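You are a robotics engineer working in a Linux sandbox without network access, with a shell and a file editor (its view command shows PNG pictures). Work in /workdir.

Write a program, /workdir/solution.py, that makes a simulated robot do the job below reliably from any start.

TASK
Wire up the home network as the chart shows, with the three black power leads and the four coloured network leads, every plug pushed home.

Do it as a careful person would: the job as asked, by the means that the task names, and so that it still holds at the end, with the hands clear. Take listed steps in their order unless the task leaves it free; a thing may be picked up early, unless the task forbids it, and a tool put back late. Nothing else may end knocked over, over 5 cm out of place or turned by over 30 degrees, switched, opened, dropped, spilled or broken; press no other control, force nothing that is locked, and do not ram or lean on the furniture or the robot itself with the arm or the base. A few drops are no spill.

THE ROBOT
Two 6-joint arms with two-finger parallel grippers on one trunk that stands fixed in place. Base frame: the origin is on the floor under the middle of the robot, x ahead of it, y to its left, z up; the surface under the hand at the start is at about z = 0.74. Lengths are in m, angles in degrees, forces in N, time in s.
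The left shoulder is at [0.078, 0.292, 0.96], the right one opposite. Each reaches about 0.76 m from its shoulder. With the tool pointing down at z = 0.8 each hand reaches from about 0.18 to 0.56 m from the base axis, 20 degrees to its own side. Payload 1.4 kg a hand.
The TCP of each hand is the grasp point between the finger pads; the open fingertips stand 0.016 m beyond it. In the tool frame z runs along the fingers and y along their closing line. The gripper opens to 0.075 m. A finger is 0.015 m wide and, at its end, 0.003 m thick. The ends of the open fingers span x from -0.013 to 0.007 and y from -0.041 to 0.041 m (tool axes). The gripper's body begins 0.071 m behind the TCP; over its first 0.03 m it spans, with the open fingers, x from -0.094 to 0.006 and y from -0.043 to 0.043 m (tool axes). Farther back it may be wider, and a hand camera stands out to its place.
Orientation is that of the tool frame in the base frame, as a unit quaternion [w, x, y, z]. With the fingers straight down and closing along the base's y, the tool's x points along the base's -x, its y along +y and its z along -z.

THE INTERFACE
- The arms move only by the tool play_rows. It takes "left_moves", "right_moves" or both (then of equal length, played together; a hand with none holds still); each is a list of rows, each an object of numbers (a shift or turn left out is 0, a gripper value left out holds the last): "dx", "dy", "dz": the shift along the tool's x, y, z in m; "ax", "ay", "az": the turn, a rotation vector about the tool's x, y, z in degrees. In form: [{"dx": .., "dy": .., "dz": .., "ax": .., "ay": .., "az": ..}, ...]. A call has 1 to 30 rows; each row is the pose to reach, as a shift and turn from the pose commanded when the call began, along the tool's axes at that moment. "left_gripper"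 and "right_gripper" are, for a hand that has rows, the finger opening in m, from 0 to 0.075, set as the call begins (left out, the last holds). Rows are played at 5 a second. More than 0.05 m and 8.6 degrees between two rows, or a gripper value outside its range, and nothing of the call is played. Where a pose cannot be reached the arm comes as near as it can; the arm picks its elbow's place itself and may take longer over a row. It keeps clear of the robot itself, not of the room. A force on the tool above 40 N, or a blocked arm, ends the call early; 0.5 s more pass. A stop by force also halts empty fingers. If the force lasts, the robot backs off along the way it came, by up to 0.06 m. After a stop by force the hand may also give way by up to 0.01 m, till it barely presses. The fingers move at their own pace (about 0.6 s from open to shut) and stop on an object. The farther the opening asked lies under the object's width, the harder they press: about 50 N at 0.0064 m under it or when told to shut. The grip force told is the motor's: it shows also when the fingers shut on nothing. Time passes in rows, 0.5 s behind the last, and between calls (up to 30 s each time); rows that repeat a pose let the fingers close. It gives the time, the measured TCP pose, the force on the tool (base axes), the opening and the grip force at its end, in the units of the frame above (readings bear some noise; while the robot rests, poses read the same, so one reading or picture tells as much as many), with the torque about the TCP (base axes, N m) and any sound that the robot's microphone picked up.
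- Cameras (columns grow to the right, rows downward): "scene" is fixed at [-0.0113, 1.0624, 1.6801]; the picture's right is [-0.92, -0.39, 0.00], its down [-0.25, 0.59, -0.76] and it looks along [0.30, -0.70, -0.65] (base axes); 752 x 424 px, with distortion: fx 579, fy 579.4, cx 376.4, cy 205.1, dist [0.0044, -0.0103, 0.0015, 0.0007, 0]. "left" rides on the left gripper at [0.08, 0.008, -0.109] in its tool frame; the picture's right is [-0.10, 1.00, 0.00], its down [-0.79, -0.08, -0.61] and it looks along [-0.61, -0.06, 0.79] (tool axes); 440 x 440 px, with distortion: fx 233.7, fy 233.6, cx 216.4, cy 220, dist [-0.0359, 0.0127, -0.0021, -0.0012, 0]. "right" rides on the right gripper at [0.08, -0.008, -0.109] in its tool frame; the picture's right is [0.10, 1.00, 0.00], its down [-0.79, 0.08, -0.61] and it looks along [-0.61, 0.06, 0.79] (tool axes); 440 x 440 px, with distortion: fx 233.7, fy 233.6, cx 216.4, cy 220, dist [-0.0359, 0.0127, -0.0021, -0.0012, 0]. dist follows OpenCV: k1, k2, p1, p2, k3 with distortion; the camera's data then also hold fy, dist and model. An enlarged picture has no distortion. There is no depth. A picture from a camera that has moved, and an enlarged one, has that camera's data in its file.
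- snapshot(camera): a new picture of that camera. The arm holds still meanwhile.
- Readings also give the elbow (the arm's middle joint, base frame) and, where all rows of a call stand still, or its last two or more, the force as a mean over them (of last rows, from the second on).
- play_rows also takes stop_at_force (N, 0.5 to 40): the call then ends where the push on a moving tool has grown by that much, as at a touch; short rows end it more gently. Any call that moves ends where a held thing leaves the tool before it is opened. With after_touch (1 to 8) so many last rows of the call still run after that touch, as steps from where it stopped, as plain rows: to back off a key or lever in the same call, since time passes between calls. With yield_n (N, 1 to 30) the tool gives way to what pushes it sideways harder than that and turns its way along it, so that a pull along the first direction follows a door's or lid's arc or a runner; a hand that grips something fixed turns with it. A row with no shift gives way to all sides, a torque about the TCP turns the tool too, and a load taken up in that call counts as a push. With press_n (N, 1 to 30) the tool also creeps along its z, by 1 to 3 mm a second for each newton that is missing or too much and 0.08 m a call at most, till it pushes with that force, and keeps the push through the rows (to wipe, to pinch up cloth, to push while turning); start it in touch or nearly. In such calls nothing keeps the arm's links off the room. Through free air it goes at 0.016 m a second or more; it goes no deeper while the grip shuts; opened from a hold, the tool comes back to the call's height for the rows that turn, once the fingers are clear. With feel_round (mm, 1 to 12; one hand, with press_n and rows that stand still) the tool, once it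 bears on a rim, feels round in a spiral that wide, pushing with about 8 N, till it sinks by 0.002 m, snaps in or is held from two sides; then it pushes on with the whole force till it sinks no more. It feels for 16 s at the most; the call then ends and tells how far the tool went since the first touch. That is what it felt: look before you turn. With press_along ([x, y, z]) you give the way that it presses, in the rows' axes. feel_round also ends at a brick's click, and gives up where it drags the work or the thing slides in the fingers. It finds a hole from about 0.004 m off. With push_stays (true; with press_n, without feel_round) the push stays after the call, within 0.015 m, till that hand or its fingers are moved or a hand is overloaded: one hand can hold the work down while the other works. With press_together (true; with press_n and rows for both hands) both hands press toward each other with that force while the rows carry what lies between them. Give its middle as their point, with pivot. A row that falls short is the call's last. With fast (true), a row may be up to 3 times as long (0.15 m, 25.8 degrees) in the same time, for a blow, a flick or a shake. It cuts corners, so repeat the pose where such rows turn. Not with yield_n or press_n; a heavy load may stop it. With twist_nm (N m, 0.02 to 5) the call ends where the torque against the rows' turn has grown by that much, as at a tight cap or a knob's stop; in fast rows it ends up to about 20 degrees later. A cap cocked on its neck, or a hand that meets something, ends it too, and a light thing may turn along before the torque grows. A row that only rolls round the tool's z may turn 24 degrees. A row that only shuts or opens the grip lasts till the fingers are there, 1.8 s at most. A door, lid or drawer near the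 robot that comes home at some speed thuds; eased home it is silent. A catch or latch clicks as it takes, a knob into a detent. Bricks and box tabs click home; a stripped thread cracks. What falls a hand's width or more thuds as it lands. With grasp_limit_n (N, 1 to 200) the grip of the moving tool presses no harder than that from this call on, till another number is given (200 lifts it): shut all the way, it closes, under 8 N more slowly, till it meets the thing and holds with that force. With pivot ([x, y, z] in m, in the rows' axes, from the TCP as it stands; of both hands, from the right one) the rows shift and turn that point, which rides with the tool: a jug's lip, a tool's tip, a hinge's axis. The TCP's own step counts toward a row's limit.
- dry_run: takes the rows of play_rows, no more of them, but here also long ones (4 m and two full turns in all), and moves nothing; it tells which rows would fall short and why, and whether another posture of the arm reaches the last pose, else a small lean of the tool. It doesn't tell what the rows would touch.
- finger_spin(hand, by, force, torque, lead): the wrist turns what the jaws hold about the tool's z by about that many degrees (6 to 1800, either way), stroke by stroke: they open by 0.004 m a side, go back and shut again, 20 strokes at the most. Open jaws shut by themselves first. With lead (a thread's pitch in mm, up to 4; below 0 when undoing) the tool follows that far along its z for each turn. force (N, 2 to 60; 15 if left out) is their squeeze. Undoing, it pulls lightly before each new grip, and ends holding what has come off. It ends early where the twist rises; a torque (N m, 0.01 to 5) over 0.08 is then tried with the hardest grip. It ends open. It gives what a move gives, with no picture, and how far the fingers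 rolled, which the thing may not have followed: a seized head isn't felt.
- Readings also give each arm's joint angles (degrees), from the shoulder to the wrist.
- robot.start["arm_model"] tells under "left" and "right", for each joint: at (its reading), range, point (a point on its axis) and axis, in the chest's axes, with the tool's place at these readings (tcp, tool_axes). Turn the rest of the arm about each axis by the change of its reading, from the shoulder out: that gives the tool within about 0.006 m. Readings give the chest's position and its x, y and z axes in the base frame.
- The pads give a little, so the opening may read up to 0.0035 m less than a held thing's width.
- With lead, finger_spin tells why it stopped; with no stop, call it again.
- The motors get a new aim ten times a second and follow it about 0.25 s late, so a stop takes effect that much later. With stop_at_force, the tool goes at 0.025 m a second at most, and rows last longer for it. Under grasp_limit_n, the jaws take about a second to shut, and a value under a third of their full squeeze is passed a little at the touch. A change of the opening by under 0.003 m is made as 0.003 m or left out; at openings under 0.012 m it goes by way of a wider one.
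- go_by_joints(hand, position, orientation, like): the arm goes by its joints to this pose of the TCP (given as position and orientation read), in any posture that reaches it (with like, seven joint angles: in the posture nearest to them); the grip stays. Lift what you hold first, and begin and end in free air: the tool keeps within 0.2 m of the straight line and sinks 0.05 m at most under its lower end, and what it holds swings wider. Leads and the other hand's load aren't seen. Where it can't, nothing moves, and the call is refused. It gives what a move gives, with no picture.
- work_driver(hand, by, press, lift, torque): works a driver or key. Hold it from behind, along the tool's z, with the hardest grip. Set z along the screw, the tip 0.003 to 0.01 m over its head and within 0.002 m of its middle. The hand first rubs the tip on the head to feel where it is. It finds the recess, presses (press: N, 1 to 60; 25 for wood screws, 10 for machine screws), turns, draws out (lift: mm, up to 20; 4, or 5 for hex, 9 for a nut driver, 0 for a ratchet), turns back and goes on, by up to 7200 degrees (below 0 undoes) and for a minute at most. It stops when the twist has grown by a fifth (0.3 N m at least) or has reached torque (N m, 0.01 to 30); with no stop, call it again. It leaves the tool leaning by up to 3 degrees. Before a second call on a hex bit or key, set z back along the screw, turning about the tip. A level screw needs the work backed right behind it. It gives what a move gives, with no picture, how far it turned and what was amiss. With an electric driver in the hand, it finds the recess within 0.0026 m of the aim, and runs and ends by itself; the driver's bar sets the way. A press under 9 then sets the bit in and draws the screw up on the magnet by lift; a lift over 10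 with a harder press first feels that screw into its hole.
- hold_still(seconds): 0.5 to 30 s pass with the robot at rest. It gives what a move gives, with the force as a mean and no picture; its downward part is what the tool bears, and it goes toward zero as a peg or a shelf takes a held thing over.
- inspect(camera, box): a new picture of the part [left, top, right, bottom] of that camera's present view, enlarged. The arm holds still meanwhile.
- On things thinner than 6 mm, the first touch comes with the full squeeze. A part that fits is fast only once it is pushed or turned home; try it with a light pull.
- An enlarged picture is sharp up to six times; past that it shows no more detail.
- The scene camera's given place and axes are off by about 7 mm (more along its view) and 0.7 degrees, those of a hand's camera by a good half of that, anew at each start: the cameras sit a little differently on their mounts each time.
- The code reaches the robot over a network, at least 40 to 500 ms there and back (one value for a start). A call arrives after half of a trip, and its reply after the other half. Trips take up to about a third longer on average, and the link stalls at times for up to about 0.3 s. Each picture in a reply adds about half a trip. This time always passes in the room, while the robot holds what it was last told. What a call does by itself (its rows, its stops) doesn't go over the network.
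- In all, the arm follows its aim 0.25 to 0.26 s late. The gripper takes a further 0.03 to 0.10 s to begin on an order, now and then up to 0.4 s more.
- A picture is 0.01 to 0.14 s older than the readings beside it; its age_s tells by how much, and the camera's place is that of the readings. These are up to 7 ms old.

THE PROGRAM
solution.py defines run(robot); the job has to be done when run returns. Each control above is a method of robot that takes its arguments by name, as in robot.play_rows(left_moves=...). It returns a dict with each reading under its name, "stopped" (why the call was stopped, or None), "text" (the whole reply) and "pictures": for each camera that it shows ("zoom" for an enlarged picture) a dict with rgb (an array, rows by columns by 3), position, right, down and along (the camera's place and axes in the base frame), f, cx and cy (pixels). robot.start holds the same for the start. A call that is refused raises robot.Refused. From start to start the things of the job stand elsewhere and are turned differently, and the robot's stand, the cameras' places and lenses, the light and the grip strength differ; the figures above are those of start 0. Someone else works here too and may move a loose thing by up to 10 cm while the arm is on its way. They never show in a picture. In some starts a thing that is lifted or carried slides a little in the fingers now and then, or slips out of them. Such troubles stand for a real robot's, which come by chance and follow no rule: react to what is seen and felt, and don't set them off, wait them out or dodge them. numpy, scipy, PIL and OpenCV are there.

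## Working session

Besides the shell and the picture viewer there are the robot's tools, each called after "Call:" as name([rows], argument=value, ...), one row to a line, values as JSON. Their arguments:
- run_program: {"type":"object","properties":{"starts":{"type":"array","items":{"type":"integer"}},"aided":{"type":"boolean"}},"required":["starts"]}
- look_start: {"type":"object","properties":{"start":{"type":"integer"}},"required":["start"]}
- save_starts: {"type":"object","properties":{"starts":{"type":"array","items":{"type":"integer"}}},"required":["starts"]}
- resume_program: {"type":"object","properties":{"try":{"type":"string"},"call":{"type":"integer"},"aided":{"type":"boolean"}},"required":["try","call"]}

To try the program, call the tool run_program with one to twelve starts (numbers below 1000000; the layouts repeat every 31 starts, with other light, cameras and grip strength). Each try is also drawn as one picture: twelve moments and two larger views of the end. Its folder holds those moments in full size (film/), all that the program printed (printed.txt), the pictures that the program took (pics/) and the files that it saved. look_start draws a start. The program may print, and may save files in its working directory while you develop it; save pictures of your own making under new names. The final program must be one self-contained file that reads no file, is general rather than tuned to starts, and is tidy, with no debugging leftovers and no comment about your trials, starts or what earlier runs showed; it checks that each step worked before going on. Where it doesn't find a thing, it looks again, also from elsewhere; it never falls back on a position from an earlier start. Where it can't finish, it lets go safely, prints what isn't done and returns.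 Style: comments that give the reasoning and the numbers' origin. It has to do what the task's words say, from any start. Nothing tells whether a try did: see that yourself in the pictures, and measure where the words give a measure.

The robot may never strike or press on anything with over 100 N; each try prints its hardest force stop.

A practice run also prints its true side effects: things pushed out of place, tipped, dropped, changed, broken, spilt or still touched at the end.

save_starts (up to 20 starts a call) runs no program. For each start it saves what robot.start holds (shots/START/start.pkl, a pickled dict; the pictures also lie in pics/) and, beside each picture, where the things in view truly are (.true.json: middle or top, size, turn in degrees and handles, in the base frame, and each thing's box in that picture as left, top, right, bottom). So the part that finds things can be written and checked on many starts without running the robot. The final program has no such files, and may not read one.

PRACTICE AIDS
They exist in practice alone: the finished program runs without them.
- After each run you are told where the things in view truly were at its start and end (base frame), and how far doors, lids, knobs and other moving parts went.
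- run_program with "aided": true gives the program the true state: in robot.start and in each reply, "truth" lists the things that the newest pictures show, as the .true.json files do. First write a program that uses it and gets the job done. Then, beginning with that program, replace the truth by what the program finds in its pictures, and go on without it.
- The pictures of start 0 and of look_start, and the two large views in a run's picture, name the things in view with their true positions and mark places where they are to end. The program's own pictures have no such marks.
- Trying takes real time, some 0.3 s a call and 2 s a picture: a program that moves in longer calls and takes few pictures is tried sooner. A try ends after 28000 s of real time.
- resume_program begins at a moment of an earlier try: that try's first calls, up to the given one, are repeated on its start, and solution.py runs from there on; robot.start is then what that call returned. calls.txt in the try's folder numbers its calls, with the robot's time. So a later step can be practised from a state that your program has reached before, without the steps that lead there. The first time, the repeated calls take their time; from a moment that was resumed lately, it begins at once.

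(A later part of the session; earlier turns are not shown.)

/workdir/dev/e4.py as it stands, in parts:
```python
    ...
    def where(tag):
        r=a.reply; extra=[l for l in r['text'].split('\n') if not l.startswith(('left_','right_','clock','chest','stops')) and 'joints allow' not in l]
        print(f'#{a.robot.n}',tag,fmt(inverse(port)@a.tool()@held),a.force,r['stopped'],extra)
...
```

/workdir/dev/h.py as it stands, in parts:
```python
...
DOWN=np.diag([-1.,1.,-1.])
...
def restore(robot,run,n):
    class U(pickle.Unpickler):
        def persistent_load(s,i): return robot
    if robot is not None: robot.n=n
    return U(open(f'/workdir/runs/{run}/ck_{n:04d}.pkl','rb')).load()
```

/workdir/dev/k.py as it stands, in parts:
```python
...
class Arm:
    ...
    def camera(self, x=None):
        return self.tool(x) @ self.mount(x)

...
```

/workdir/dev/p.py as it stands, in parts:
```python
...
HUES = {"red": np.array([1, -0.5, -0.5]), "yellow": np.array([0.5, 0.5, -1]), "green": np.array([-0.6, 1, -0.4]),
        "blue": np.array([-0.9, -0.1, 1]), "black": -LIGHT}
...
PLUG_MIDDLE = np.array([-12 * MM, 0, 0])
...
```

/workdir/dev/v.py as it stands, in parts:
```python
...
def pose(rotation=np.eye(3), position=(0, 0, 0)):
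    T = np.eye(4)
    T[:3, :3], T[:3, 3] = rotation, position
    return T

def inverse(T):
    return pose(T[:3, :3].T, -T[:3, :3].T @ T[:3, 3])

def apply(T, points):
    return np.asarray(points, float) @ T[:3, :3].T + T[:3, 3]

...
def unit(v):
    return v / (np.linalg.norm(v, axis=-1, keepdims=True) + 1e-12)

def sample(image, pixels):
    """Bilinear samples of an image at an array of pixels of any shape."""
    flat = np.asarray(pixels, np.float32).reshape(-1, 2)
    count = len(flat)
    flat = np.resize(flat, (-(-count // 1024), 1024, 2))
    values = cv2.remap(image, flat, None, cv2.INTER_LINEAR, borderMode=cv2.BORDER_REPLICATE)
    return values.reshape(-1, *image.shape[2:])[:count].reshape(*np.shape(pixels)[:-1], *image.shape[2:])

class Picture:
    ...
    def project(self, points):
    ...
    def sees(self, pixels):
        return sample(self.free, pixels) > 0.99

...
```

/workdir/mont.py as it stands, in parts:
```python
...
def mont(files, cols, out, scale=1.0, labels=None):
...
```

Call:
run_program(starts=[6,9,18,23,26,29,1,12])

```text
start 6: the program ran to its end; ended at 75 s after 72 calls; force stops 0; side effects: none; picture: runs/015_start6/film.png
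truly, at the start (base frame, m): network lead middle [0.405, 0.259, 0.763]; network plug middle [0.488, 0.324, 0.75], turned -142.0 degrees; network plug middle [0.506, 0.275, 0.748], turned 12.0 degrees; power lead middle [0.402, 0.289, 0.746]; power plug middle [0.491, 0.228, 0.747], turned -138.0 degrees; power plug middle [0.447, 0.194, 0.746], turned -138.0 degrees; power lead middle [0.383, 0.04, 0.743]; power plug middle [0.453, 0.119, 0.746], turned -55.0 degrees; power plug middle [0.485, 0.075, 0.746], turned -55.0 degrees; network lead middle [0.398, -0.008, 0.754]; network plug middle [0.503, 0.016, 0.746], turned -106.0 degrees; network plug middle [0.488, -0.035, 0.746], turned -106.0 degrees; power lead middle [0.306, -0.045, 0.743]; power plug middle [0.408, -0.014, 0.746], turned -85.0 degrees; power plug middle [0.411, -0.068, 0.746], turned -89.0 degrees; network lead middle [0.397, -0.266, 0.743]
truly, at the end (base frame, m): network lead middle [0.405, 0.259, 0.763]; network plug middle [0.488, 0.324, 0.75], turned -142.0 degrees; network plug middle [0.506, 0.275, 0.748], turned 12.0 degrees; power lead middle [0.402, 0.289, 0.746]; power plug middle [0.491, 0.228, 0.747], turned -138.0 degrees; power plug middle [0.447, 0.194, 0.746], turned -138.0 degrees; power lead middle [0.383, 0.04, 0.743]; power plug middle [0.453, 0.119, 0.746], turned -55.0 degrees; power plug middle [0.485, 0.075, 0.746], turned -55.0 degrees; network lead middle [0.398, -0.008, 0.754]; network plug middle [0.503, 0.016, 0.746], turned -106.0 degrees; network plug middle [0.488, -0.035, 0.746], turned -106.0 degrees; power lead middle [0.306, -0.045, 0.743]; power plug middle [0.408, -0.014, 0.746], turned -85.0 degrees; power plug middle [0.411, -0.068, 0.746],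 turned -89.0 degrees; network lead middle [0.397, -0.266, 0.743]
checkpoint 72 
11111111111111121111111111111112 [ 0.545 -0.006  0.734  0.034]

start 9: the program ran to its end; ended at 69 s after 74 calls; force stops 0; side effects: none; picture: runs/015_start9/film.png
truly, at the start (base frame, m): network lead middle [0.361, 0.282, 0.743]; network plug middle [0.452, 0.336, 0.746], turned -72.0 degrees; network plug middle [0.468, 0.289, 0.746], turned -73.0 degrees; power lead middle [0.404, 0.19, 0.743]; power plug middle [0.509, 0.207, 0.746], turned -91.0 degrees; power plug middle [0.505, 0.153, 0.746], turned -98.0 degrees; power lead middle [0.41, 0.05, 0.743]; power plug middle [0.501, 0.107, 0.746], turned -71.0 degrees; power plug middle [0.517, 0.055, 0.746], turned -74.0 degrees; network lead middle [0.354, -0.031, 0.744]; network plug middle [0.458, -0.033, 0.746], turned 96.0 degrees; network plug middle [0.441, -0.075, 0.748], turned 55.0 degrees; power lead middle [0.403, -0.176, 0.743]; power plug middle [0.5, -0.132, 0.746], turned -80.0 degrees; power plug middle [0.509, -0.186, 0.746], turned -80.0 degrees; network lead middle [0.298, -0.215, 0.747]
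truly, at the end (base frame, m): network lead middle [0.361, 0.282, 0.743]; network plug middle [0.452, 0.336, 0.746], turned -72.0 degrees; network plug middle [0.468, 0.289, 0.746], turned -73.0 degrees; power lead middle [0.404, 0.19, 0.743]; power lead middle [0.41, 0.05, 0.743]; power plug middle [0.501, 0.107, 0.746], turned -71.0 degrees; power plug middle [0.517, 0.055, 0.746], turned -74.0 degrees; network lead middle [0.354, -0.031, 0.744]; network plug middle [0.458, -0.033, 0.746], turned 96.0 degrees; network plug middle [0.441, -0.075, 0.748], turned 55.0 degrees; power lead middle [0.403, -0.176, 0.743]; power plug middle [0.5, -0.132, 0.746], turned -80.0 degrees; network lead middle [0.298, -0.215, 0.747]; network plug middle [0.39, -0.179, 0.746], turned 121.0 degrees; network plug middle [0.401, -0.217, 0.748], turned 81.0 degrees; network lead middle [0.305, -0.274, 0.744]
checkpoint 74 
111111111111111211111111111111112 [ 0.552 -0.046  0.733 -0.052]

start 18: the program ran to its end; ended at 77 s after 72 calls; force stops 0; side effects: none; picture: runs/015_start18/film.png
truly, at the start (base frame, m): network lead middle [0.321, 0.236, 0.743]; network plug middle [0.422, 0.273, 0.746], turned -85.0 degrees; network plug middle [0.428, 0.219, 0.746], turned -85.0 degrees; power lead middle [0.319, 0.142, 0.743]; power plug middle [0.425, 0.158, 0.746], turned -96.0 degrees; power plug middle [0.419, 0.105, 0.746], turned -96.0 degrees; power lead middle [0.354, 0.016, 0.743]; power plug middle [0.458, 0.044, 0.746], turned -90.0 degrees; power plug middle [0.458, -0.011, 0.746], turned -90.0 degrees; network lead middle [0.295, 0.001, 0.745]; network plug middle [0.399, 0.033, 0.746], turned -87.0 degrees; network plug middle [0.4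, -0.021, 0.746], turned -87.0 degrees; power lead middle [0.266, -0.127, 0.743]; power plug middle [0.353, -0.066, 0.746], turned -70.0 degrees; power plug middle [0.372, -0.117, 0.746], turned -70.0 degrees; network lead middle [0.273, -0.302, 0.743]
truly, at the end (base frame, m): network lead middle [0.321, 0.236, 0.743]; network plug middle [0.422, 0.273, 0.746], turned -85.0 degrees; network plug middle [0.428, 0.219, 0.746], turned -85.0 degrees; power lead middle [0.319, 0.142, 0.743]; power plug middle [0.425, 0.158, 0.746], turned -96.0 degrees; power plug middle [0.419, 0.105, 0.746], turned -96.0 degrees; power lead middle [0.354, 0.016, 0.743]; power plug middle [0.458, 0.044, 0.746], turned -90.0 degrees; power plug middle [0.458, -0.011, 0.746], turned -90.0 degrees; network lead middle [0.295, 0.001, 0.745]; network plug middle [0.399, 0.033, 0.746], turned -87.0 degrees; network plug middle [0.4, -0.021, 0.746], turned -87.0 degrees; power lead middle [0.266, -0.127, 0.743]; power plug middle [0.353, -0.066, 0.746], turned -70.0 degrees; power plug middle [0.372, -0.117, 0.746], turned -70.0 degrees; network lead middle [0.273, -0.302, 0.743]
checkpoint 72 
11111111111111211111111111111112 [ 0.497 -0.071  0.734  0.006]

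start 23: the program ran to its end; ended at 72 s after 72 calls; force stops 0; side effects: none; picture: runs/015_start23/film.png
truly, at the start (base frame, m): network lead middle [0.376, 0.397, 0.743]; network plug middle [0.481, 0.423, 0.746], turned -91.0 degrees; network plug middle [0.48, 0.369, 0.746], turned -91.0 degrees; power lead middle [0.349, 0.255, 0.744]; power plug middle [0.449, 0.294, 0.746], turned -83.0 degrees; power plug middle [0.455, 0.24, 0.746], turned -83.0 degrees; power lead middle [0.409, 0.221, 0.743]; power plug middle [0.509, 0.261, 0.746], turned -83.0 degrees; power plug middle [0.515, 0.207, 0.746], turned -83.0 degrees; network lead middle [0.399, 0.094, 0.743]; network plug middle [0.504, 0.119, 0.746], turned -91.0 degrees; network plug middle [0.503, 0.065, 0.746], turned -91.0 degrees; power lead middle [0.385, -0.044, 0.743]; power plug middle [0.489, -0.017, 0.746], turned -90.0 degrees; power plug middle [0.489, -0.071, 0.746], turned -90.0 degrees; network lead middle [0.362, -0.18, 0.743]
truly, at the end (base frame, m): network lead middle [0.376, 0.397, 0.743]; network plug middle [0.481, 0.423, 0.746], turned -91.0 degrees; network plug middle [0.48, 0.369, 0.746], turned -91.0 degrees; power lead middle [0.349, 0.255, 0.744]; power plug middle [0.449, 0.294, 0.746], turned -83.0 degrees; power plug middle [0.455, 0.24, 0.746], turned -83.0 degrees; power lead middle [0.409, 0.221, 0.743]; power plug middle [0.509, 0.261, 0.746], turned -83.0 degrees; power plug middle [0.515, 0.207, 0.746], turned -83.0 degrees; network lead middle [0.399, 0.094, 0.743]; network plug middle [0.504, 0.119, 0.746], turned -91.0 degrees; network plug middle [0.503, 0.065, 0.746], turned -91.0 degrees; power lead middle [0.385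, -0.044, 0.743]; power plug middle [0.489, -0.017, 0.746], turned -90.0 degrees; power plug middle [0.489, -0.071, 0.746], turned -90.0 degrees; network lead middle [0.362, -0.18, 0.743]
checkpoint 72 
11111111111111112111111111111112 [ 0.543  0.073  0.733 -0.01 ]

start 26: the program ran to its end; ended at 69 s after 72 calls; force stops 0; side effects: none; picture: runs/015_start26/film.png
truly, at the start (base frame, m): network lead middle [0.25, 0.21, 0.743]; network plug middle [0.353, 0.242, 0.746], turned -88.0 degrees; network plug middle [0.356, 0.188, 0.746], turned -88.0 degrees; power lead middle [0.344, 0.246, 0.746]; power plug middle [0.446, 0.254, 0.746], turned -117.0 degrees; power plug middle [0.421, 0.206, 0.746], turned -117.0 degrees; power lead middle [0.315, 0.117, 0.743]; power plug middle [0.41, 0.166, 0.746], turned -77.0 degrees; power plug middle [0.422, 0.113, 0.746], turned -77.0 degrees; network lead middle [0.328, 0.008, 0.743]; network plug middle [0.433, 0.034, 0.746], turned -90.0 degrees; network plug middle [0.433, -0.02, 0.746], turned -90.0 degrees; power lead middle [0.308, -0.081, 0.743]; power plug middle [0.411, -0.05, 0.746], turned -88.0 degrees; power plug middle [0.413, -0.104, 0.746], turned -88.0 degrees; network lead middle [0.315, -0.158, 0.743]
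truly, at the end (base frame, m): network lead middle [0.25, 0.21, 0.743]; network plug middle [0.353, 0.242, 0.746], turned -88.0 degrees; network plug middle [0.356, 0.188, 0.746], turned -88.0 degrees; power lead middle [0.344, 0.246, 0.746]; power plug middle [0.446, 0.254, 0.746], turned -117.0 degrees; power plug middle [0.421, 0.206, 0.746], turned -117.0 degrees; power lead middle [0.315, 0.117, 0.743]; power plug middle [0.41, 0.166, 0.746], turned -77.0 degrees; power plug middle [0.422, 0.113, 0.746], turned -77.0 degrees; network lead middle [0.328, 0.008, 0.743]; network plug middle [0.433, 0.034, 0.746], turned -90.0 degrees; network plug middle [0.433, -0.02, 0.746], turned -90.0 degrees; power lead middle [0.308, -0.081, 0.743]; power plug middle [0.411, -0.05, 0.746], turned -88.0 degrees; power plug middle [0.413, -0.104, 0.746], turned -88.0 degrees; network lead middle [0.315, -0.158, 0.743]
checkpoint 72 
11111111111111120111111111111112 [0.493 0.033 0.735 0.012]

start 29: the program ran to its end; ended at 74 s after 72 calls; force stops 0; side effects: none; picture: runs/015_start29/film.png
truly, at the start (base frame, m): network lead middle [0.321, 0.196, 0.744]; network plug middle [0.411, 0.252, 0.746], turned -74.0 degrees; network plug middle [0.43, 0.201, 0.746], turned -74.0 degrees; power lead middle [0.396, 0.197, 0.743]; power plug middle [0.502, 0.207, 0.746], turned -99.0 degrees; power plug middle [0.494, 0.153, 0.746], turned -99.0 degrees; power lead middle [0.398, 0.111, 0.743]; power plug middle [0.504, 0.098, 0.746], turned -112.0 degrees; power plug middle [0.484, 0.048, 0.746], turned -112.0 degrees; network lead middle [0.384, 0.023, 0.743]; network plug middle [0.484, -0.018, 0.746], turned -127.0 degrees; network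 plug middle [0.452, -0.062, 0.746], turned -127.0 degrees; power lead middle [0.321, -0.152, 0.743]; power plug middle [0.39, -0.071, 0.746], turned -55.0 degrees; power plug middle [0.421, -0.116, 0.746], turned -55.0 degrees; network lead middle [0.35, -0.237, 0.743]
truly, at the end (base frame, m): network lead middle [0.321, 0.196, 0.744]; network plug middle [0.411, 0.252, 0.746], turned -74.0 degrees; network plug middle [0.43, 0.201, 0.746], turned -74.0 degrees; power lead middle [0.396, 0.197, 0.743]; power plug middle [0.502, 0.207, 0.746], turned -99.0 degrees; power plug middle [0.494, 0.153, 0.746], turned -99.0 degrees; power lead middle [0.398, 0.111, 0.743]; power plug middle [0.504, 0.098, 0.746], turned -112.0 degrees; power plug middle [0.484, 0.048, 0.746], turned -112.0 degrees; network lead middle [0.384, 0.023, 0.743]; network plug middle [0.484, -0.018, 0.746], turned -127.0 degrees; network plug middle [0.452, -0.062, 0.746], turned -127.0 degrees; power lead middle [0.321, -0.152, 0.743]; power plug middle [0.39, -0.071, 0.746], turned -55.0 degrees; power plug middle [0.421, -0.116, 0.746], turned -55.0 degrees; network lead middle [0.35, -0.237, 0.743]
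checkpoint 72 
11111111111111121111111111111112 [ 0.546 -0.035  0.734 -0.022]

start 1: the program ran to its end; ended at 98 s after 72 calls; force stops 0; side effects: none; picture: runs/015_start1/film.png
truly, at the start (base frame, m): network lead middle [0.321, 0.352, 0.743]; network plug middle [0.395, 0.428, 0.746], turned -59.0 degrees; network plug middle [0.425, 0.383, 0.746], turned -60.0 degrees; power lead middle [0.307, 0.27, 0.743]; power plug middle [0.414, 0.281, 0.746], turned -94.0 degrees; power plug middle [0.405, 0.229, 0.746], turned -100.0 degrees; power lead middle [0.359, 0.193, 0.743]; power plug middle [0.465, 0.203, 0.746], turned -99.0 degrees; power plug middle [0.457, 0.15, 0.746], turned -99.0 degrees; network lead middle [0.298, 0.162, 0.745]; network plug middle [0.405, 0.186, 0.746], turned -91.0 degrees; network plug middle [0.4, 0.132, 0.746], turned -92.0 degrees; power lead middle [0.333, 0.029, 0.743]; power plug middle [0.439, 0.013, 0.746], turned -113.0 degrees; power plug middle [0.418, -0.037, 0.746], turned -113.0 degrees; network lead middle [0.278, -0.192, 0.743]
truly, at the end (base frame, m): network lead middle [0.321, 0.352, 0.743]; network plug middle [0.395, 0.428, 0.746], turned -59.0 degrees; network plug middle [0.425, 0.383, 0.746], turned -60.0 degrees; power lead middle [0.307, 0.27, 0.743]; power plug middle [0.414, 0.281, 0.746], turned -94.0 degrees; power plug middle [0.405, 0.229, 0.746], turned -100.0 degrees; power lead middle [0.359, 0.193, 0.743]; power plug middle [0.465, 0.203, 0.746], turned -99.0 degrees; power plug middle [0.457, 0.15, 0.746], turned -99.0 degrees; network lead middle [0.298, 0.162, 0.745]; network plug middle [0.405, 0.186, 0.746], turned -91.0 degrees; network plug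 middle [0.4, 0.132, 0.746], turned -92.0 degrees; power lead middle [0.333, 0.029, 0.743]; power plug middle [0.439, 0.013, 0.746], turned -113.0 degrees; power plug middle [0.418, -0.037, 0.746], turned -113.0 degrees; network lead middle [0.278, -0.192, 0.743]
checkpoint 72 
11111111111111112111111111101112 [0.503 0.085 0.733 0.016]

start 12: the program ran to its end; ended at 78 s after 72 calls; force stops 0; side effects: none; picture: runs/015_start12/film.png
truly, at the start (base frame, m): network lead middle [0.287, 0.332, 0.743]; network plug middle [0.395, 0.322, 0.746], turned -110.0 degrees; network plug middle [0.377, 0.271, 0.746], turned -110.0 degrees; power lead middle [0.297, 0.149, 0.743]; power plug middle [0.404, 0.144, 0.746], turned -107.0 degrees; power plug middle [0.388, 0.093, 0.746], turned -107.0 degrees; power lead middle [0.36, 0.072, 0.743]; power plug middle [0.454, 0.099, 0.746], turned -78.0 degrees; power plug middle [0.465, 0.046, 0.746], turned -78.0 degrees; network lead middle [0.356, -0.05, 0.743]; network plug middle [0.459, -0.014, 0.746], turned -83.0 degrees; network plug middle [0.46, -0.066, 0.746], turned -84.0 degrees; power lead middle [0.325, -0.116, 0.743]; power plug middle [0.426, -0.118, 0.746], turned -108.0 degrees; power plug middle [0.422, -0.167, 0.746], turned -108.0 degrees; network lead middle [0.341, -0.199, 0.743]
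truly, at the end (base frame, m): network lead middle [0.287, 0.332, 0.743]; network plug middle [0.395, 0.322, 0.746], turned -110.0 degrees; network plug middle [0.377, 0.271, 0.746], turned -110.0 degrees; power lead middle [0.297, 0.149, 0.743]; power plug middle [0.404, 0.144, 0.746], turned -107.0 degrees; power plug middle [0.388, 0.093, 0.746], turned -107.0 degrees; power lead middle [0.36, 0.072, 0.743]; power plug middle [0.454, 0.099, 0.746], turned -78.0 degrees; power plug middle [0.465, 0.046, 0.746], turned -78.0 degrees; network lead middle [0.356, -0.05, 0.743]; network plug middle [0.459, -0.014, 0.746], turned -83.0 degrees; network plug middle [0.46, -0.066, 0.746], turned -84.0 degrees; power lead middle [0.325, -0.116, 0.743]; power plug middle [0.426, -0.118, 0.746], turned -108.0 degrees; power plug middle [0.422, -0.167, 0.746], turned -108.0 degrees; network lead middle [0.341, -0.199, 0.743]
checkpoint 72 
11111111111111121111111111111112 [ 0.488 -0.016  0.736  0.011]
```

```bash
cd /workdir; cat > dev/t12.py <<'E'
import sys,glob; sys.path[:0]=['/workdir/dev','/workdir']
from h import restore; from k import *; from mont import mont
def ortho(views,z=0.004,res=1.0):
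    X,Y=np.meshgrid(np.arange(40,-380,-res)*MM,np.arange(480,-480,-res)*MM,indexing='ij'); P=np.dstack([X,Y,0*X+z]); out=np.zeros(X.shape+(3,),np.float32); best=np.full(X.shape,1e9)
    for p in views:
        L=apply(inverse(p.camera),P); px=p.project(L); d=np.linalg.norm(L,axis=2)+10*~p.sees(px)
        m=d<best; out[m]=sample(p.rgb,px)[m]; best[m]=d[m]
    return out.astype(np.uint8)
if __name__=='__main__':
    ims=[];labs=[]
    for d in sorted(glob.glob('runs/015_*')):
        n=int(glob.glob(d+'/ck_*')[0][-8:-4]); B,arms,views=restore(None,d[5:],n); ims.append(ortho(views)[...,::-1].copy()); labs.append(d)
    mont(ims,2,'tmp/a.png',1,labs)
E
python3 dev/t12.py
```

```text
(no output)
```

View /workdir/tmp/a.png

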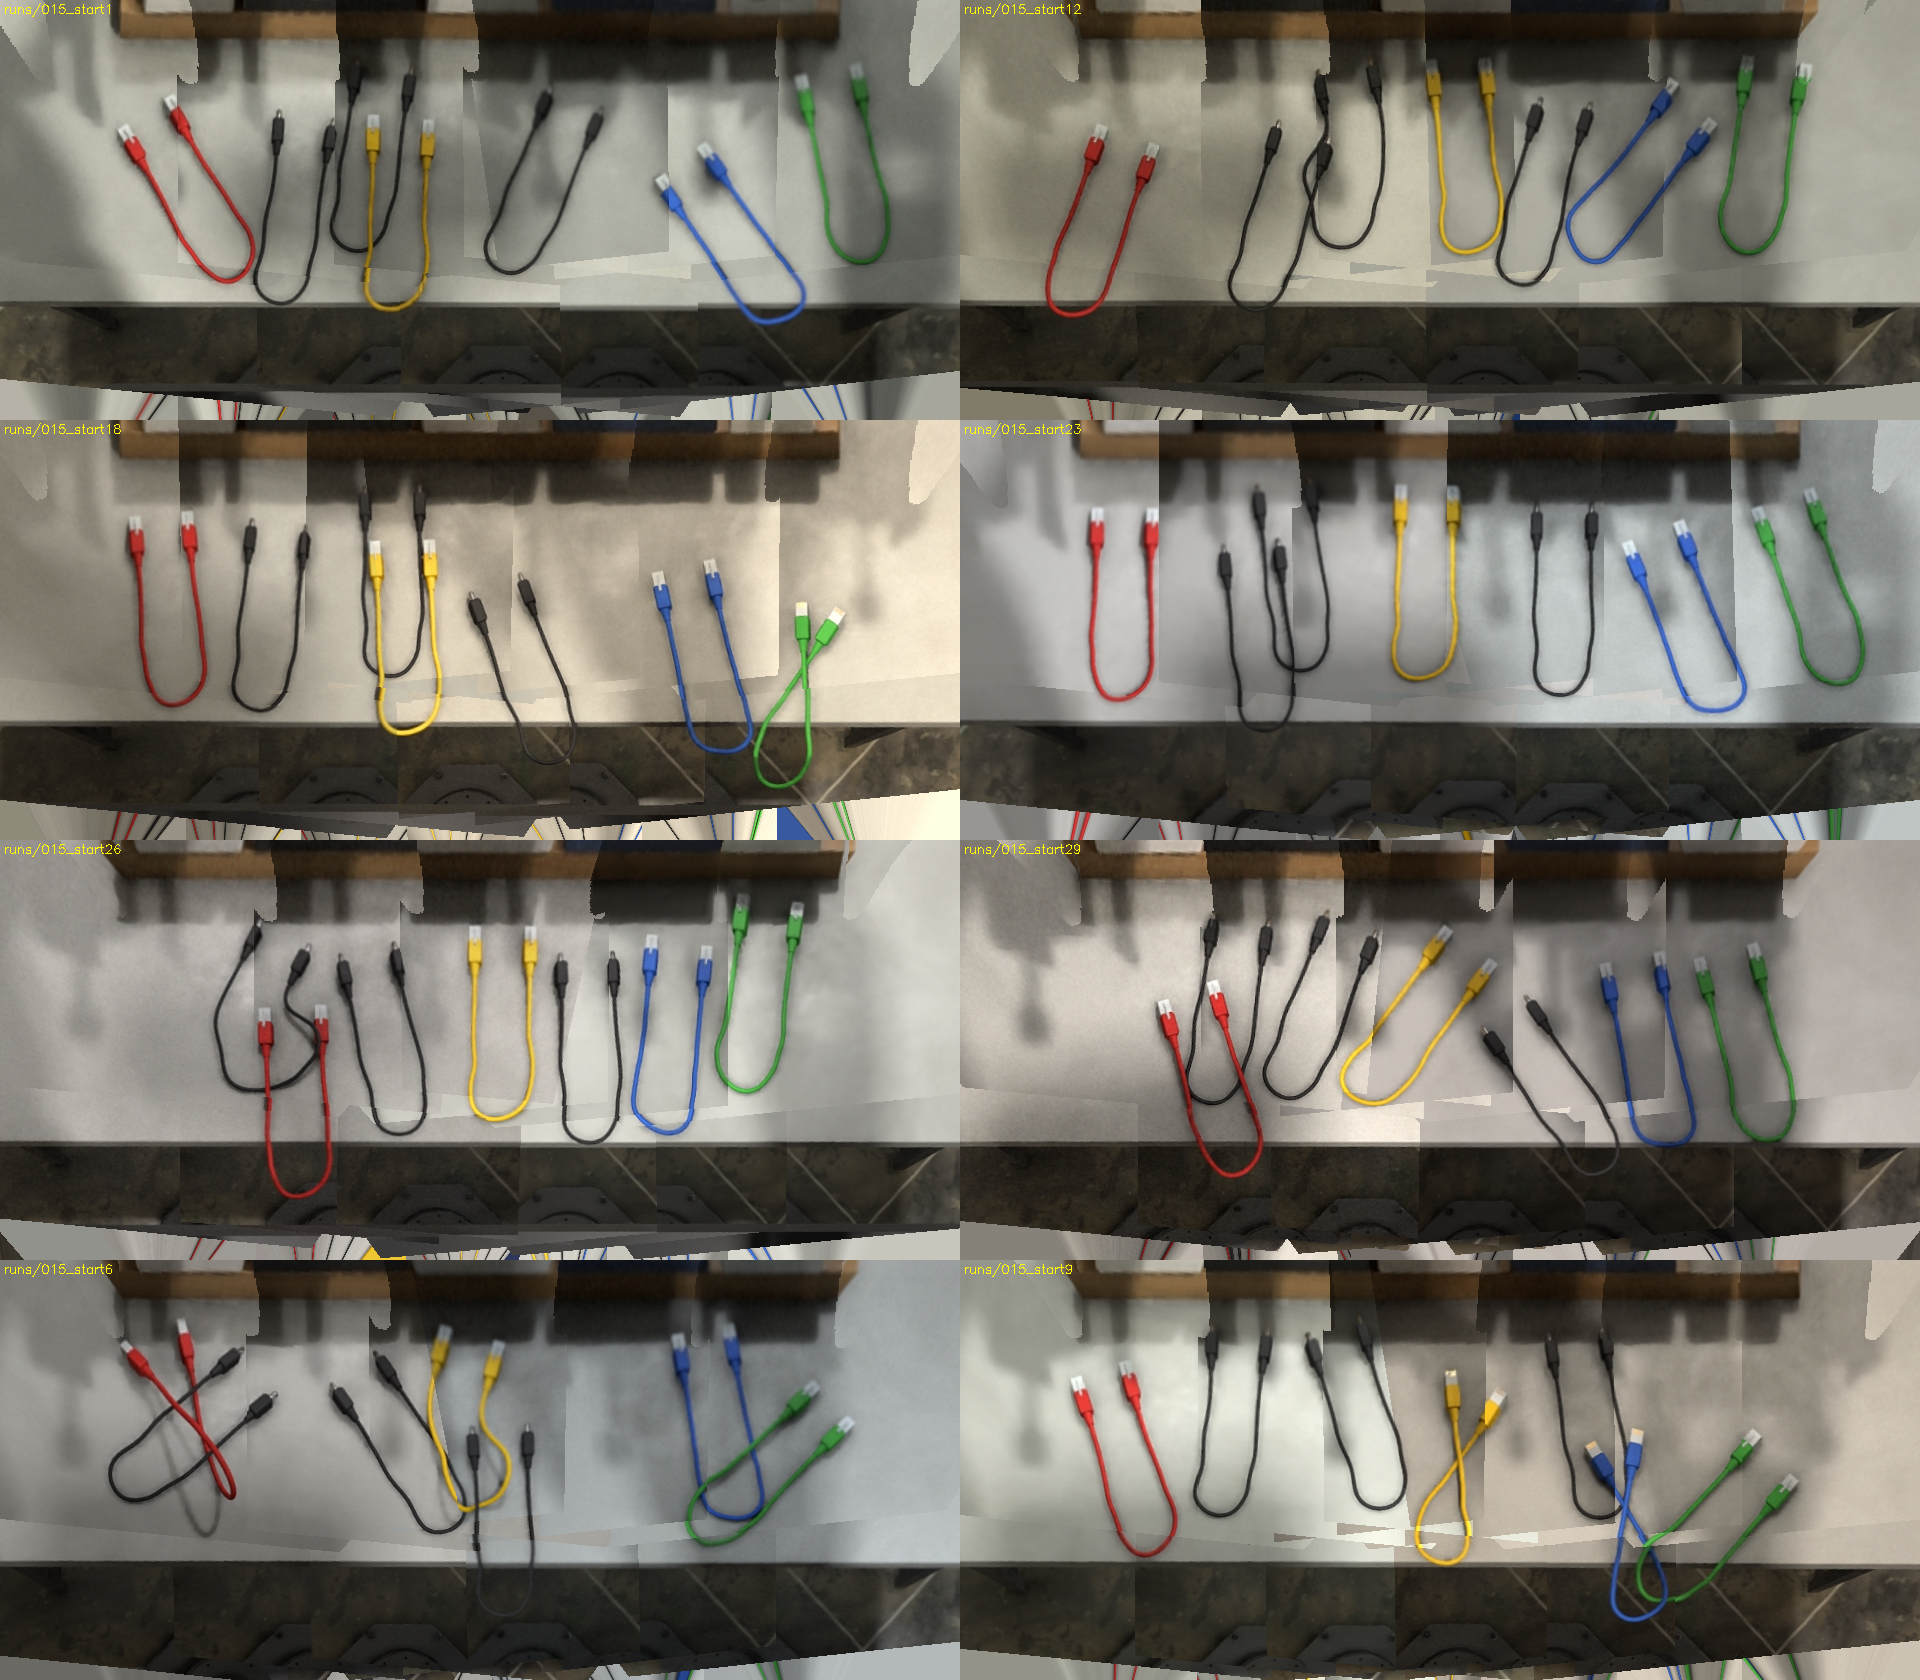

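```bash
cd /workdir
cat > dev/s.py <<'E'
from k import *

TABLE_EDGE = -0.262
COLOURS = ("red", "yellow", "green", "blue", "black")
CABLE_LENGTH = 0.30
BOOT_END = np.array([-35.2 * MM, 0, 0])

def ramp(value, low, high):
    return np.clip((value - low) / (high - low), 0, 1)

def box_corners(x0, x1, y0, y1, z0, z1):
    return np.array([(x, y, z) for x in (x0, x1) for y in (y0, y1) for z in (z0, z1)], float)

class View:
    """A picture with its camera's place in the rack's frame, sorted into the leads' colours."""

    def __init__(self, picture, camera):
        self.picture, self.camera = picture, camera
        height, width = picture.free.shape
        K = np.array([[picture.focal[0], 0, picture.centre[0]], [0, picture.focal[1], picture.centre[1]], [0, 0, 1]])
        self.matrix = (K @ inverse(camera)[:3]).astype(np.float32)
        grid = np.dstack([*np.meshgrid(np.arange(width), np.arange(height)), np.ones((height, width))]) @ np.linalg.inv(K).T
        source = picture.project(grid)
        log, free = sample(picture.log, source), picture.sees(source)
        rays = grid @ camera[:3, :3].T
        ground = camera[:3, 3] - rays * (camera[2, 3] / np.minimum(rays[..., 2:], -0.05))
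        def covered(corners):
            mask = np.zeros((height, width), np.uint8)
            cv2.fillConvexPoly(mask, cv2.convexHull(np.clip(self.pixels(corners), -5000, 5000).round().astype(np.int32)), 1)
            return mask > 0
        board = covered(box_corners(BOARD_X - MM, 0.1, -BOARD_Y, BOARD_Y, -MM, BOARD_Z + MM))
        dark = {name: covered(box_corners(-MM, 0.1, (DEVICES[name][1] - 11) * MM, (DEVICES[name][0] + 11) * MM, BOARD_Z - MM, TOP_Z + MM))
                for name in ("router", "switch")}
        table = free & (ground[..., 0] > TABLE_EDGE) & (ground[..., 0] < 0) & (np.abs(ground[..., 1]) < 0.45)
        light = log.mean(2)
        chroma = log - light[..., None]
        chroma = chroma - (np.median(chroma[table], 0) if table.any() else 0)
        strength = np.linalg.norm(chroma, axis=2)
        shares = {}
        for colour in COLOURS[:4]:
            along = chroma @ unit(HUES[colour] - HUES[colour].mean())
            behind = 0.42 * (board if colour == "yellow" else dark["switch"] if colour == "blue" else 0)
            shares[colour] = ramp(along - behind, 0.12, 0.42) * ramp(along / (strength + 1e-6), 0.8, 0.92)
        coloured = np.max(list(shares.values()), 0)
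        size = 2 * int(0.012 * picture.focal[0] / max(camera[2, 3], 0.15)) + 1
        ambient = cv2.morphologyEx(light, cv2.MORPH_CLOSE, cv2.getStructuringElement(cv2.MORPH_ELLIPSE, (size, size)))
        shares["black"] = ramp(ambient - light, 0.15, 0.5) * ramp(strength, 0.3, 0.15)
        self.maps = {}
        for colour, share in shares.items():
            hidden = np.clip(np.maximum(coloured, shares["black"] * 0.7) - share, 0, 1)
            weight = free * (1 - 0.85 * hidden)
            if colour == "black":
                weight = weight * (ground[..., 0] > TABLE_EDGE + 3 * MM) * ~(dark["router"] | dark["switch"] | board)
            self.maps[colour] = np.dstack([(2 * share - 1) * weight, weight]).astype(np.float32)

    def __getstate__(self): return (self.picture, self.camera)  #DEV
    def __setstate__(self, state): self.__init__(*state)  #DEV

    def pixels(self, points):
        seen = np.asarray(points, np.float32) @ self.matrix[:, :3].T + self.matrix[:, 3]
        return seen[..., :2] / np.maximum(seen[..., 2:], 0.01)

    def weight(self, point):
        return min(1.0, (0.3 / np.linalg.norm(point - self.camera[:3, 3])) ** 3) * (sample(self.maps["red"], self.pixels(point[None]))[0, 1] > 0)

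def evidence(views, colour, points):
    """From -1 (bare in the views that see the point) to 1 (of that colour in all of them)."""
    total = sum(sample(view.maps[colour], view.pixels(points)) for view in views)
    return total[..., 0] / (total[..., 1] + 0.5)

def nearest_views(views, points, count):
    return sorted(views, key=lambda view: -sum(view.weight(point) for point in np.atleast_2d(points)))[:count]

def heading(yaw, pitch):
    return np.stack([np.cos(yaw) * np.cos(pitch), np.sin(yaw) * np.cos(pitch), np.sin(pitch)], -1)

def plug_pose(middle, yaw, pitch=0.0, roll=0.0):
    rotation = Rotation.from_euler("ZYX", [yaw, -pitch, roll]).as_matrix()
    return pose(rotation, middle - rotation @ PLUG_MIDDLE)

def plug_angles(plug):
    yaw, pitch, roll = Rotation.from_matrix(plug[:3, :3]).as_euler("ZYX")
    return yaw, -pitch, roll

# Spots along and across a plug's outline, from the body's middle, and whether they are of its colour.
TEMPLATE = np.array([(x, y, 1) for x in (8.5, 4, 0, -4, -8.5) for y in (-4.2, 0, 4.2)] + [(x, 0, 1) for x in (-14, -18, -22, -26, -30)]
                    + [(x, y, -1) for x in (8, 0, -8) for y in (-10.5, 10.5)] + [(x, y, -1) for x in (-21, -28) for y in (-6.5, 6.5)]
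                    + [(x, y, -1) for x in (19, 23) for y in (-5.5, 5.5)] + [(28, 0, -1), (32, 0, -1)])

def plug_likeness(views, colour, states):
    """States hold the body's middle, yaw and pitch."""
    axis = heading(states[:, 3], states[:, 4])
    total = 0
    for view in views:
        across = unit(np.cross(axis, states[:, :3] - view.camera[:3, 3]))
        points = states[:, None, :3] + MM * (TEMPLATE[:, :1] * axis[:, None] + TEMPLATE[:, 1:2] * across[:, None])
        total = total + sample(view.maps[colour], view.pixels(points))
    value = total[..., 0] / (total[..., 1] + 0.5)
    return np.where(TEMPLATE[:, 2] > 0, value, -0.7 * value).mean(1)

def find_plugs(views, colour, y_range=(-0.5, 0.5)):
    """Likely loose plugs of that colour, the best first, as (likeness, pose)."""
    x, y, z = np.arange(-0.29, 0.0, 0.003), np.arange(*y_range, 0.003), MM * np.array([6, 11, 17, 24, 32, 41, 51])
    grid = np.stack(np.meshgrid(x, y, z, indexing="ij"), -1).astype(np.float32)
    volume = cv2.GaussianBlur(evidence(views, colour, grid), (0, 0), 1.1) - 2 * z.astype(np.float32)
    top, level = volume.max(2), volume.argmax(2)
    peaks = np.argwhere((top == cv2.dilate(top, np.ones((5, 5)))) & (top > 0))
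    rng, found = np.random.default_rng(0), []
    for i, j in sorted(peaks, key=lambda at: -top[tuple(at)])[:24]:
        middle = grid[i, j, level[i, j]].astype(float)
        near = nearest_views(views, middle, 5)
        states = np.c_[np.tile(middle, (720, 1)), np.linspace(-np.pi, np.pi, 720), np.zeros(720)]
        for spread in (1, 0.7, 0.5, 0.3, 0.15):
            states[1:] += spread * rng.normal(size=(len(states) - 1, 5)) * [3 * MM, 3 * MM, 3 * MM, 0.12, 0.15]
            states[:, 2] = np.maximum(states[:, 2], 6 * MM + 12 * MM * np.abs(states[:, 4]))
            score = plug_likeness(near, colour, states) - 2 * (states[:, 2] - 6 * MM) - 0.05 * np.abs(states[:, 4])
            states = np.repeat(states[np.argsort(-score)[:12]], 20, 0)
        found.append((score.max(), states[0]))
    plugs = []
    for score, state in sorted(found, key=lambda f: -f[0]):
        if score > 0.2 and all(np.linalg.norm(state[:3] - apply(other, PLUG_MIDDLE)) > 0.011 for _, other in plugs):
            plugs.append((score, plug_pose(state[:3], state[3], state[4])))
    return plugs

def trace(views, colour, plug, others):
    """Follows the cable from a plug. Gives, for each of the other plugs, the score and course of the best way into it."""
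    step, width = 0.006, 500
    yaw, pitch, _ = plug_angles(plug)
    bends = np.radians([(a, b) for a in (0, -4, 4, -9, 9, -16, 16, -26, 26) for b in (0, -7, 7, -16, 16)])
    strain = (bends ** 2).sum(1) * 2.5
    at, angles, score = apply(plug, BOOT_END)[None], np.array([[yaw + np.pi, -pitch]]), np.zeros(1)
    history, best = [(at, None)], [(-np.inf, None)] * len(others)
    for count in range(1, round(CABLE_LENGTH / step) + 3):
        parent = np.repeat(np.arange(len(at)), len(bends))
        angles = (angles[:, None] + bends).reshape(-1, 2)
        at = at[parent] + step * heading(*angles.T)
        grounded = (at[:, 2] < 2 * MM) & (at[:, 0] > TABLE_EDGE)
        at[grounded, 2], angles[grounded, 1] = 2 * MM, 0
        score = score[parent] + evidence(views, colour, at) - np.tile(strain, len(score)) - 3 * np.abs(at[:, 2] - 2 * MM)
        order = np.argsort(-score)[:6 * width]
        cells = np.round(np.c_[at[order] / [0.003, 0.003, 0.004], angles[order] / [0.2, 0.35]]).astype(int) @ [1, 409, 409 ** 2, 409 ** 3, 409 ** 4]
        keep = order[np.sort(np.unique(cells, return_index=True)[1])[:width]]
        at, angles, score = at[keep], angles[keep], score[keep]
        history.append((at, parent[keep]))
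        if count * step < CABLE_LENGTH - 0.03:
            continue
        for k, other in enumerate(others):
            gap = np.linalg.norm(at - apply(other, BOOT_END), axis=1)
            total = (score + 0.6 * (CABLE_LENGTH / step - count) - (gap / 0.005) ** 1.3 - 6 * (1 - heading(*angles.T) @ other[:3, 0])
                     - ((count * step + gap - CABLE_LENGTH) / 0.012) ** 2)
            if total.max() > best[k][0]:
                index, course = total.argmax(), []
                for points, parents in history[::-1]:
                    course.append(points[index])
                    index = parents[index] if parents is not None else 0
                best[k] = (total.max(), np.array(course[::-1]))
    return [(total / (CABLE_LENGTH / step), course) for total, course in best]
E
cat > dev/t13.py <<'E'
import sys,glob,time; sys.path[:0]=['/workdir/dev','/workdir']
from h import restore; from s import *; from mont import mont; from t12 import ortho
np.set_printoptions(suppress=True,linewidth=170,precision=2)
def px(P): return np.c_[480-np.atleast_2d(P)[:,1]*1e3,40-np.atleast_2d(P)[:,0]*1e3].round().astype(np.int32)
ims=[];labs=[]
for d in sorted(glob.glob('runs/015_*')):
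    n=int(glob.glob(d+'/ck_*')[0][-8:-4]); B,arms,pics=restore(None,d[5:],n); im=ortho(pics)[...,::-1].copy()
    t=time.time(); views=[View(p,p.camera) for p in pics]; out=[]
    for c in COLOURS:
        P=find_plugs(views,c); out.append(f"{c} {' '.join(f'{s:.2f}' for s,_ in P)}")
        P=P[:7 if c=='black' else 2]
        for i,(s,T) in enumerate(P):
            a,b=px(apply(T,[[0,0,0],[-0.035,0,0]])); cv2.arrowedLine(im,tuple(b),tuple(a),(255,255,255),1)
            O=[o for _,o in P[:i]+P[i+1:]]
            if not O: continue
            R=trace(nearest_views(views,apply(T,[[0,0,0],[-0.15,0,0]]),6),c,T,O); R.sort(key=lambda r:-r[0])
            out[-1]+=' ['+' '.join(f'{r[0]:.2f}' for r in R[:2])+f' {len(R[0][1])}]'
            cv2.polylines(im,[px(R[0][1])],False,(255,0,255) if i%2 else (255,255,0),1)
    print(d,round(time.time()-t,1),' | '.join(out)); ims.append(im); labs.append(d)
mont(ims,2,'tmp/a.png',1,labs)
E
python3 dev/t13.py
```

```text
runs/015_start1 2.5 red 0.78 | yellow 0.79 0.78 0.41 0.22 [0.23 53] [-6.27 46] | green 0.75 | blue 0.78 0.77 [0.15 53] [-4.86 46] | black 0.78 0.78 0.77 0.76 0.73 0.68 0.32 0.32 0.30 0.29 [-5.58 -5.81 46] [-10.40 -16.01 46] [0.35 0.17 53] [-9.30 -10.06 46] [0.61 0.46 53] [0.53 -0.43 53] [-8.78 -9.09 46]
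runs/015_start12 2.2 red 0.58 | yellow 0.78 0.78 0.44 0.41 0.40 0.39 0.37 0.35 [0.79 53] [0.64 53] | green  | blue 0.78 | black 0.78 0.78 0.77 0.75 0.71 0.68 0.63 0.44 0.33 [-4.80 -6.61 46] [-7.72 -9.44 46] [0.54 -3.36 53] [0.70 0.55 53] [0.70 -0.12 53] [0.55 0.17 46] [-3.75 -4.67 46]
runs/015_start18 2.3 red 0.79 0.65 [-4.92 46] [0.32 53] | yellow 0.78 0.78 0.42 0.40 [-7.59 46] [-2.65 49] | green  | blue 0.58 | black 0.78 0.77 0.77 0.76 0.74 0.73 0.41 0.37 [-10.31 -16.46 46] [0.55 -1.14 53] [-8.90 -11.84 46] [-10.08 -14.06 46] [0.77 0.09 53] [0.58 0.31 53] [-6.34 -6.78 46]
runs/015_start23 2.4 red 0.66 | yellow 0.78 0.78 0.46 0.41 0.38 0.38 0.35 [0.80 53] [0.67 53] | green 0.74 | blue 0.78 0.78 [0.47 53] [-1.58 47] | black 0.78 0.77 0.76 0.70 0.68 0.62 0.23 [0.71 -11.87 53] [-11.73 -14.59 46] [0.55 -7.68 53] [0.62 0.25 53] [-0.30 -0.82 50] [0.54 0.41 53] [0.13 -0.06 51]
runs/015_start26 2.9 red 0.72 0.59 [-5.70 46] [0.24 52] | yellow 0.79 0.79 0.37 0.35 [-5.61 46] [0.68 53] | green 0.77 0.56 [0.31 53] [0.35 53] | blue 0.79 0.78 [0.56 53] [-3.53 46] | black 0.78 0.78 0.78 0.76 0.76 0.74 0.42 0.34 0.32 [-8.47 -10.01 46] [0.33 -2.23 53] [-8.77 -10.42 46] [-7.92 -10.07 46] [0.34 0.08 53] [-9.09 -10.72 46] [-7.60 -8.99 46]
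runs/015_start29 2.8 red 0.78 0.61 [0.15 52] [-2.39 48] | yellow 0.78 0.78 0.43 0.40 0.36 [0.60 52] [0.58 53] | green 0.62 | blue 0.79 0.69 [-3.31 53] [0.14 53] | black 0.77 0.77 0.76 0.75 0.73 0.69 0.37 0.36 0.35 0.35 [0.48 -0.40 53] [-9.21 -9.91 46] [0.59 0.27 53] [0.50 -1.77 53] [-10.93 -11.21 46] [0.79 -0.74 53] [-5.01 -5.86 46]
runs/015_start6 2.5 red 0.77 | yellow 0.79 0.78 0.46 0.46 0.44 0.43 0.42 0.40 0.38 0.34 [0.78 51] [0.57 51] | green  | blue 0.78 0.75 [0.27 53] [0.22 53] | black 0.78 0.77 0.76 0.75 0.75 0.74 0.40 0.37 0.36 0.34 0.26 [0.23 -5.17 53] [0.09 -0.25 46] [0.26 -2.98 53] [-9.22 -15.36 46] [0.41 -0.42 53] [-8.40 -12.88 46] [-9.01 -9.05 46]
runs/015_start9 2.7 red 0.67 0.54 [0.17 52] [-4.33 53] | yellow 0.79 0.78 0.57 0.39 [-3.30 53] [-3.06 53] | green 0.76 | blue 0.71 0.65 [-5.48 46] [-6.35 46] | black 0.76 0.76 0.75 0.74 0.74 0.62 0.44 0.42 0.35 0.30 0.28 [0.75 -1.91 52] [-5.83 -13.65 46] [0.51 -5.68 53] [0.47 -0.22 53] [0.76 -0.58 53] [0.84 -0.27 53] [-11.17 -12.21 46]
```

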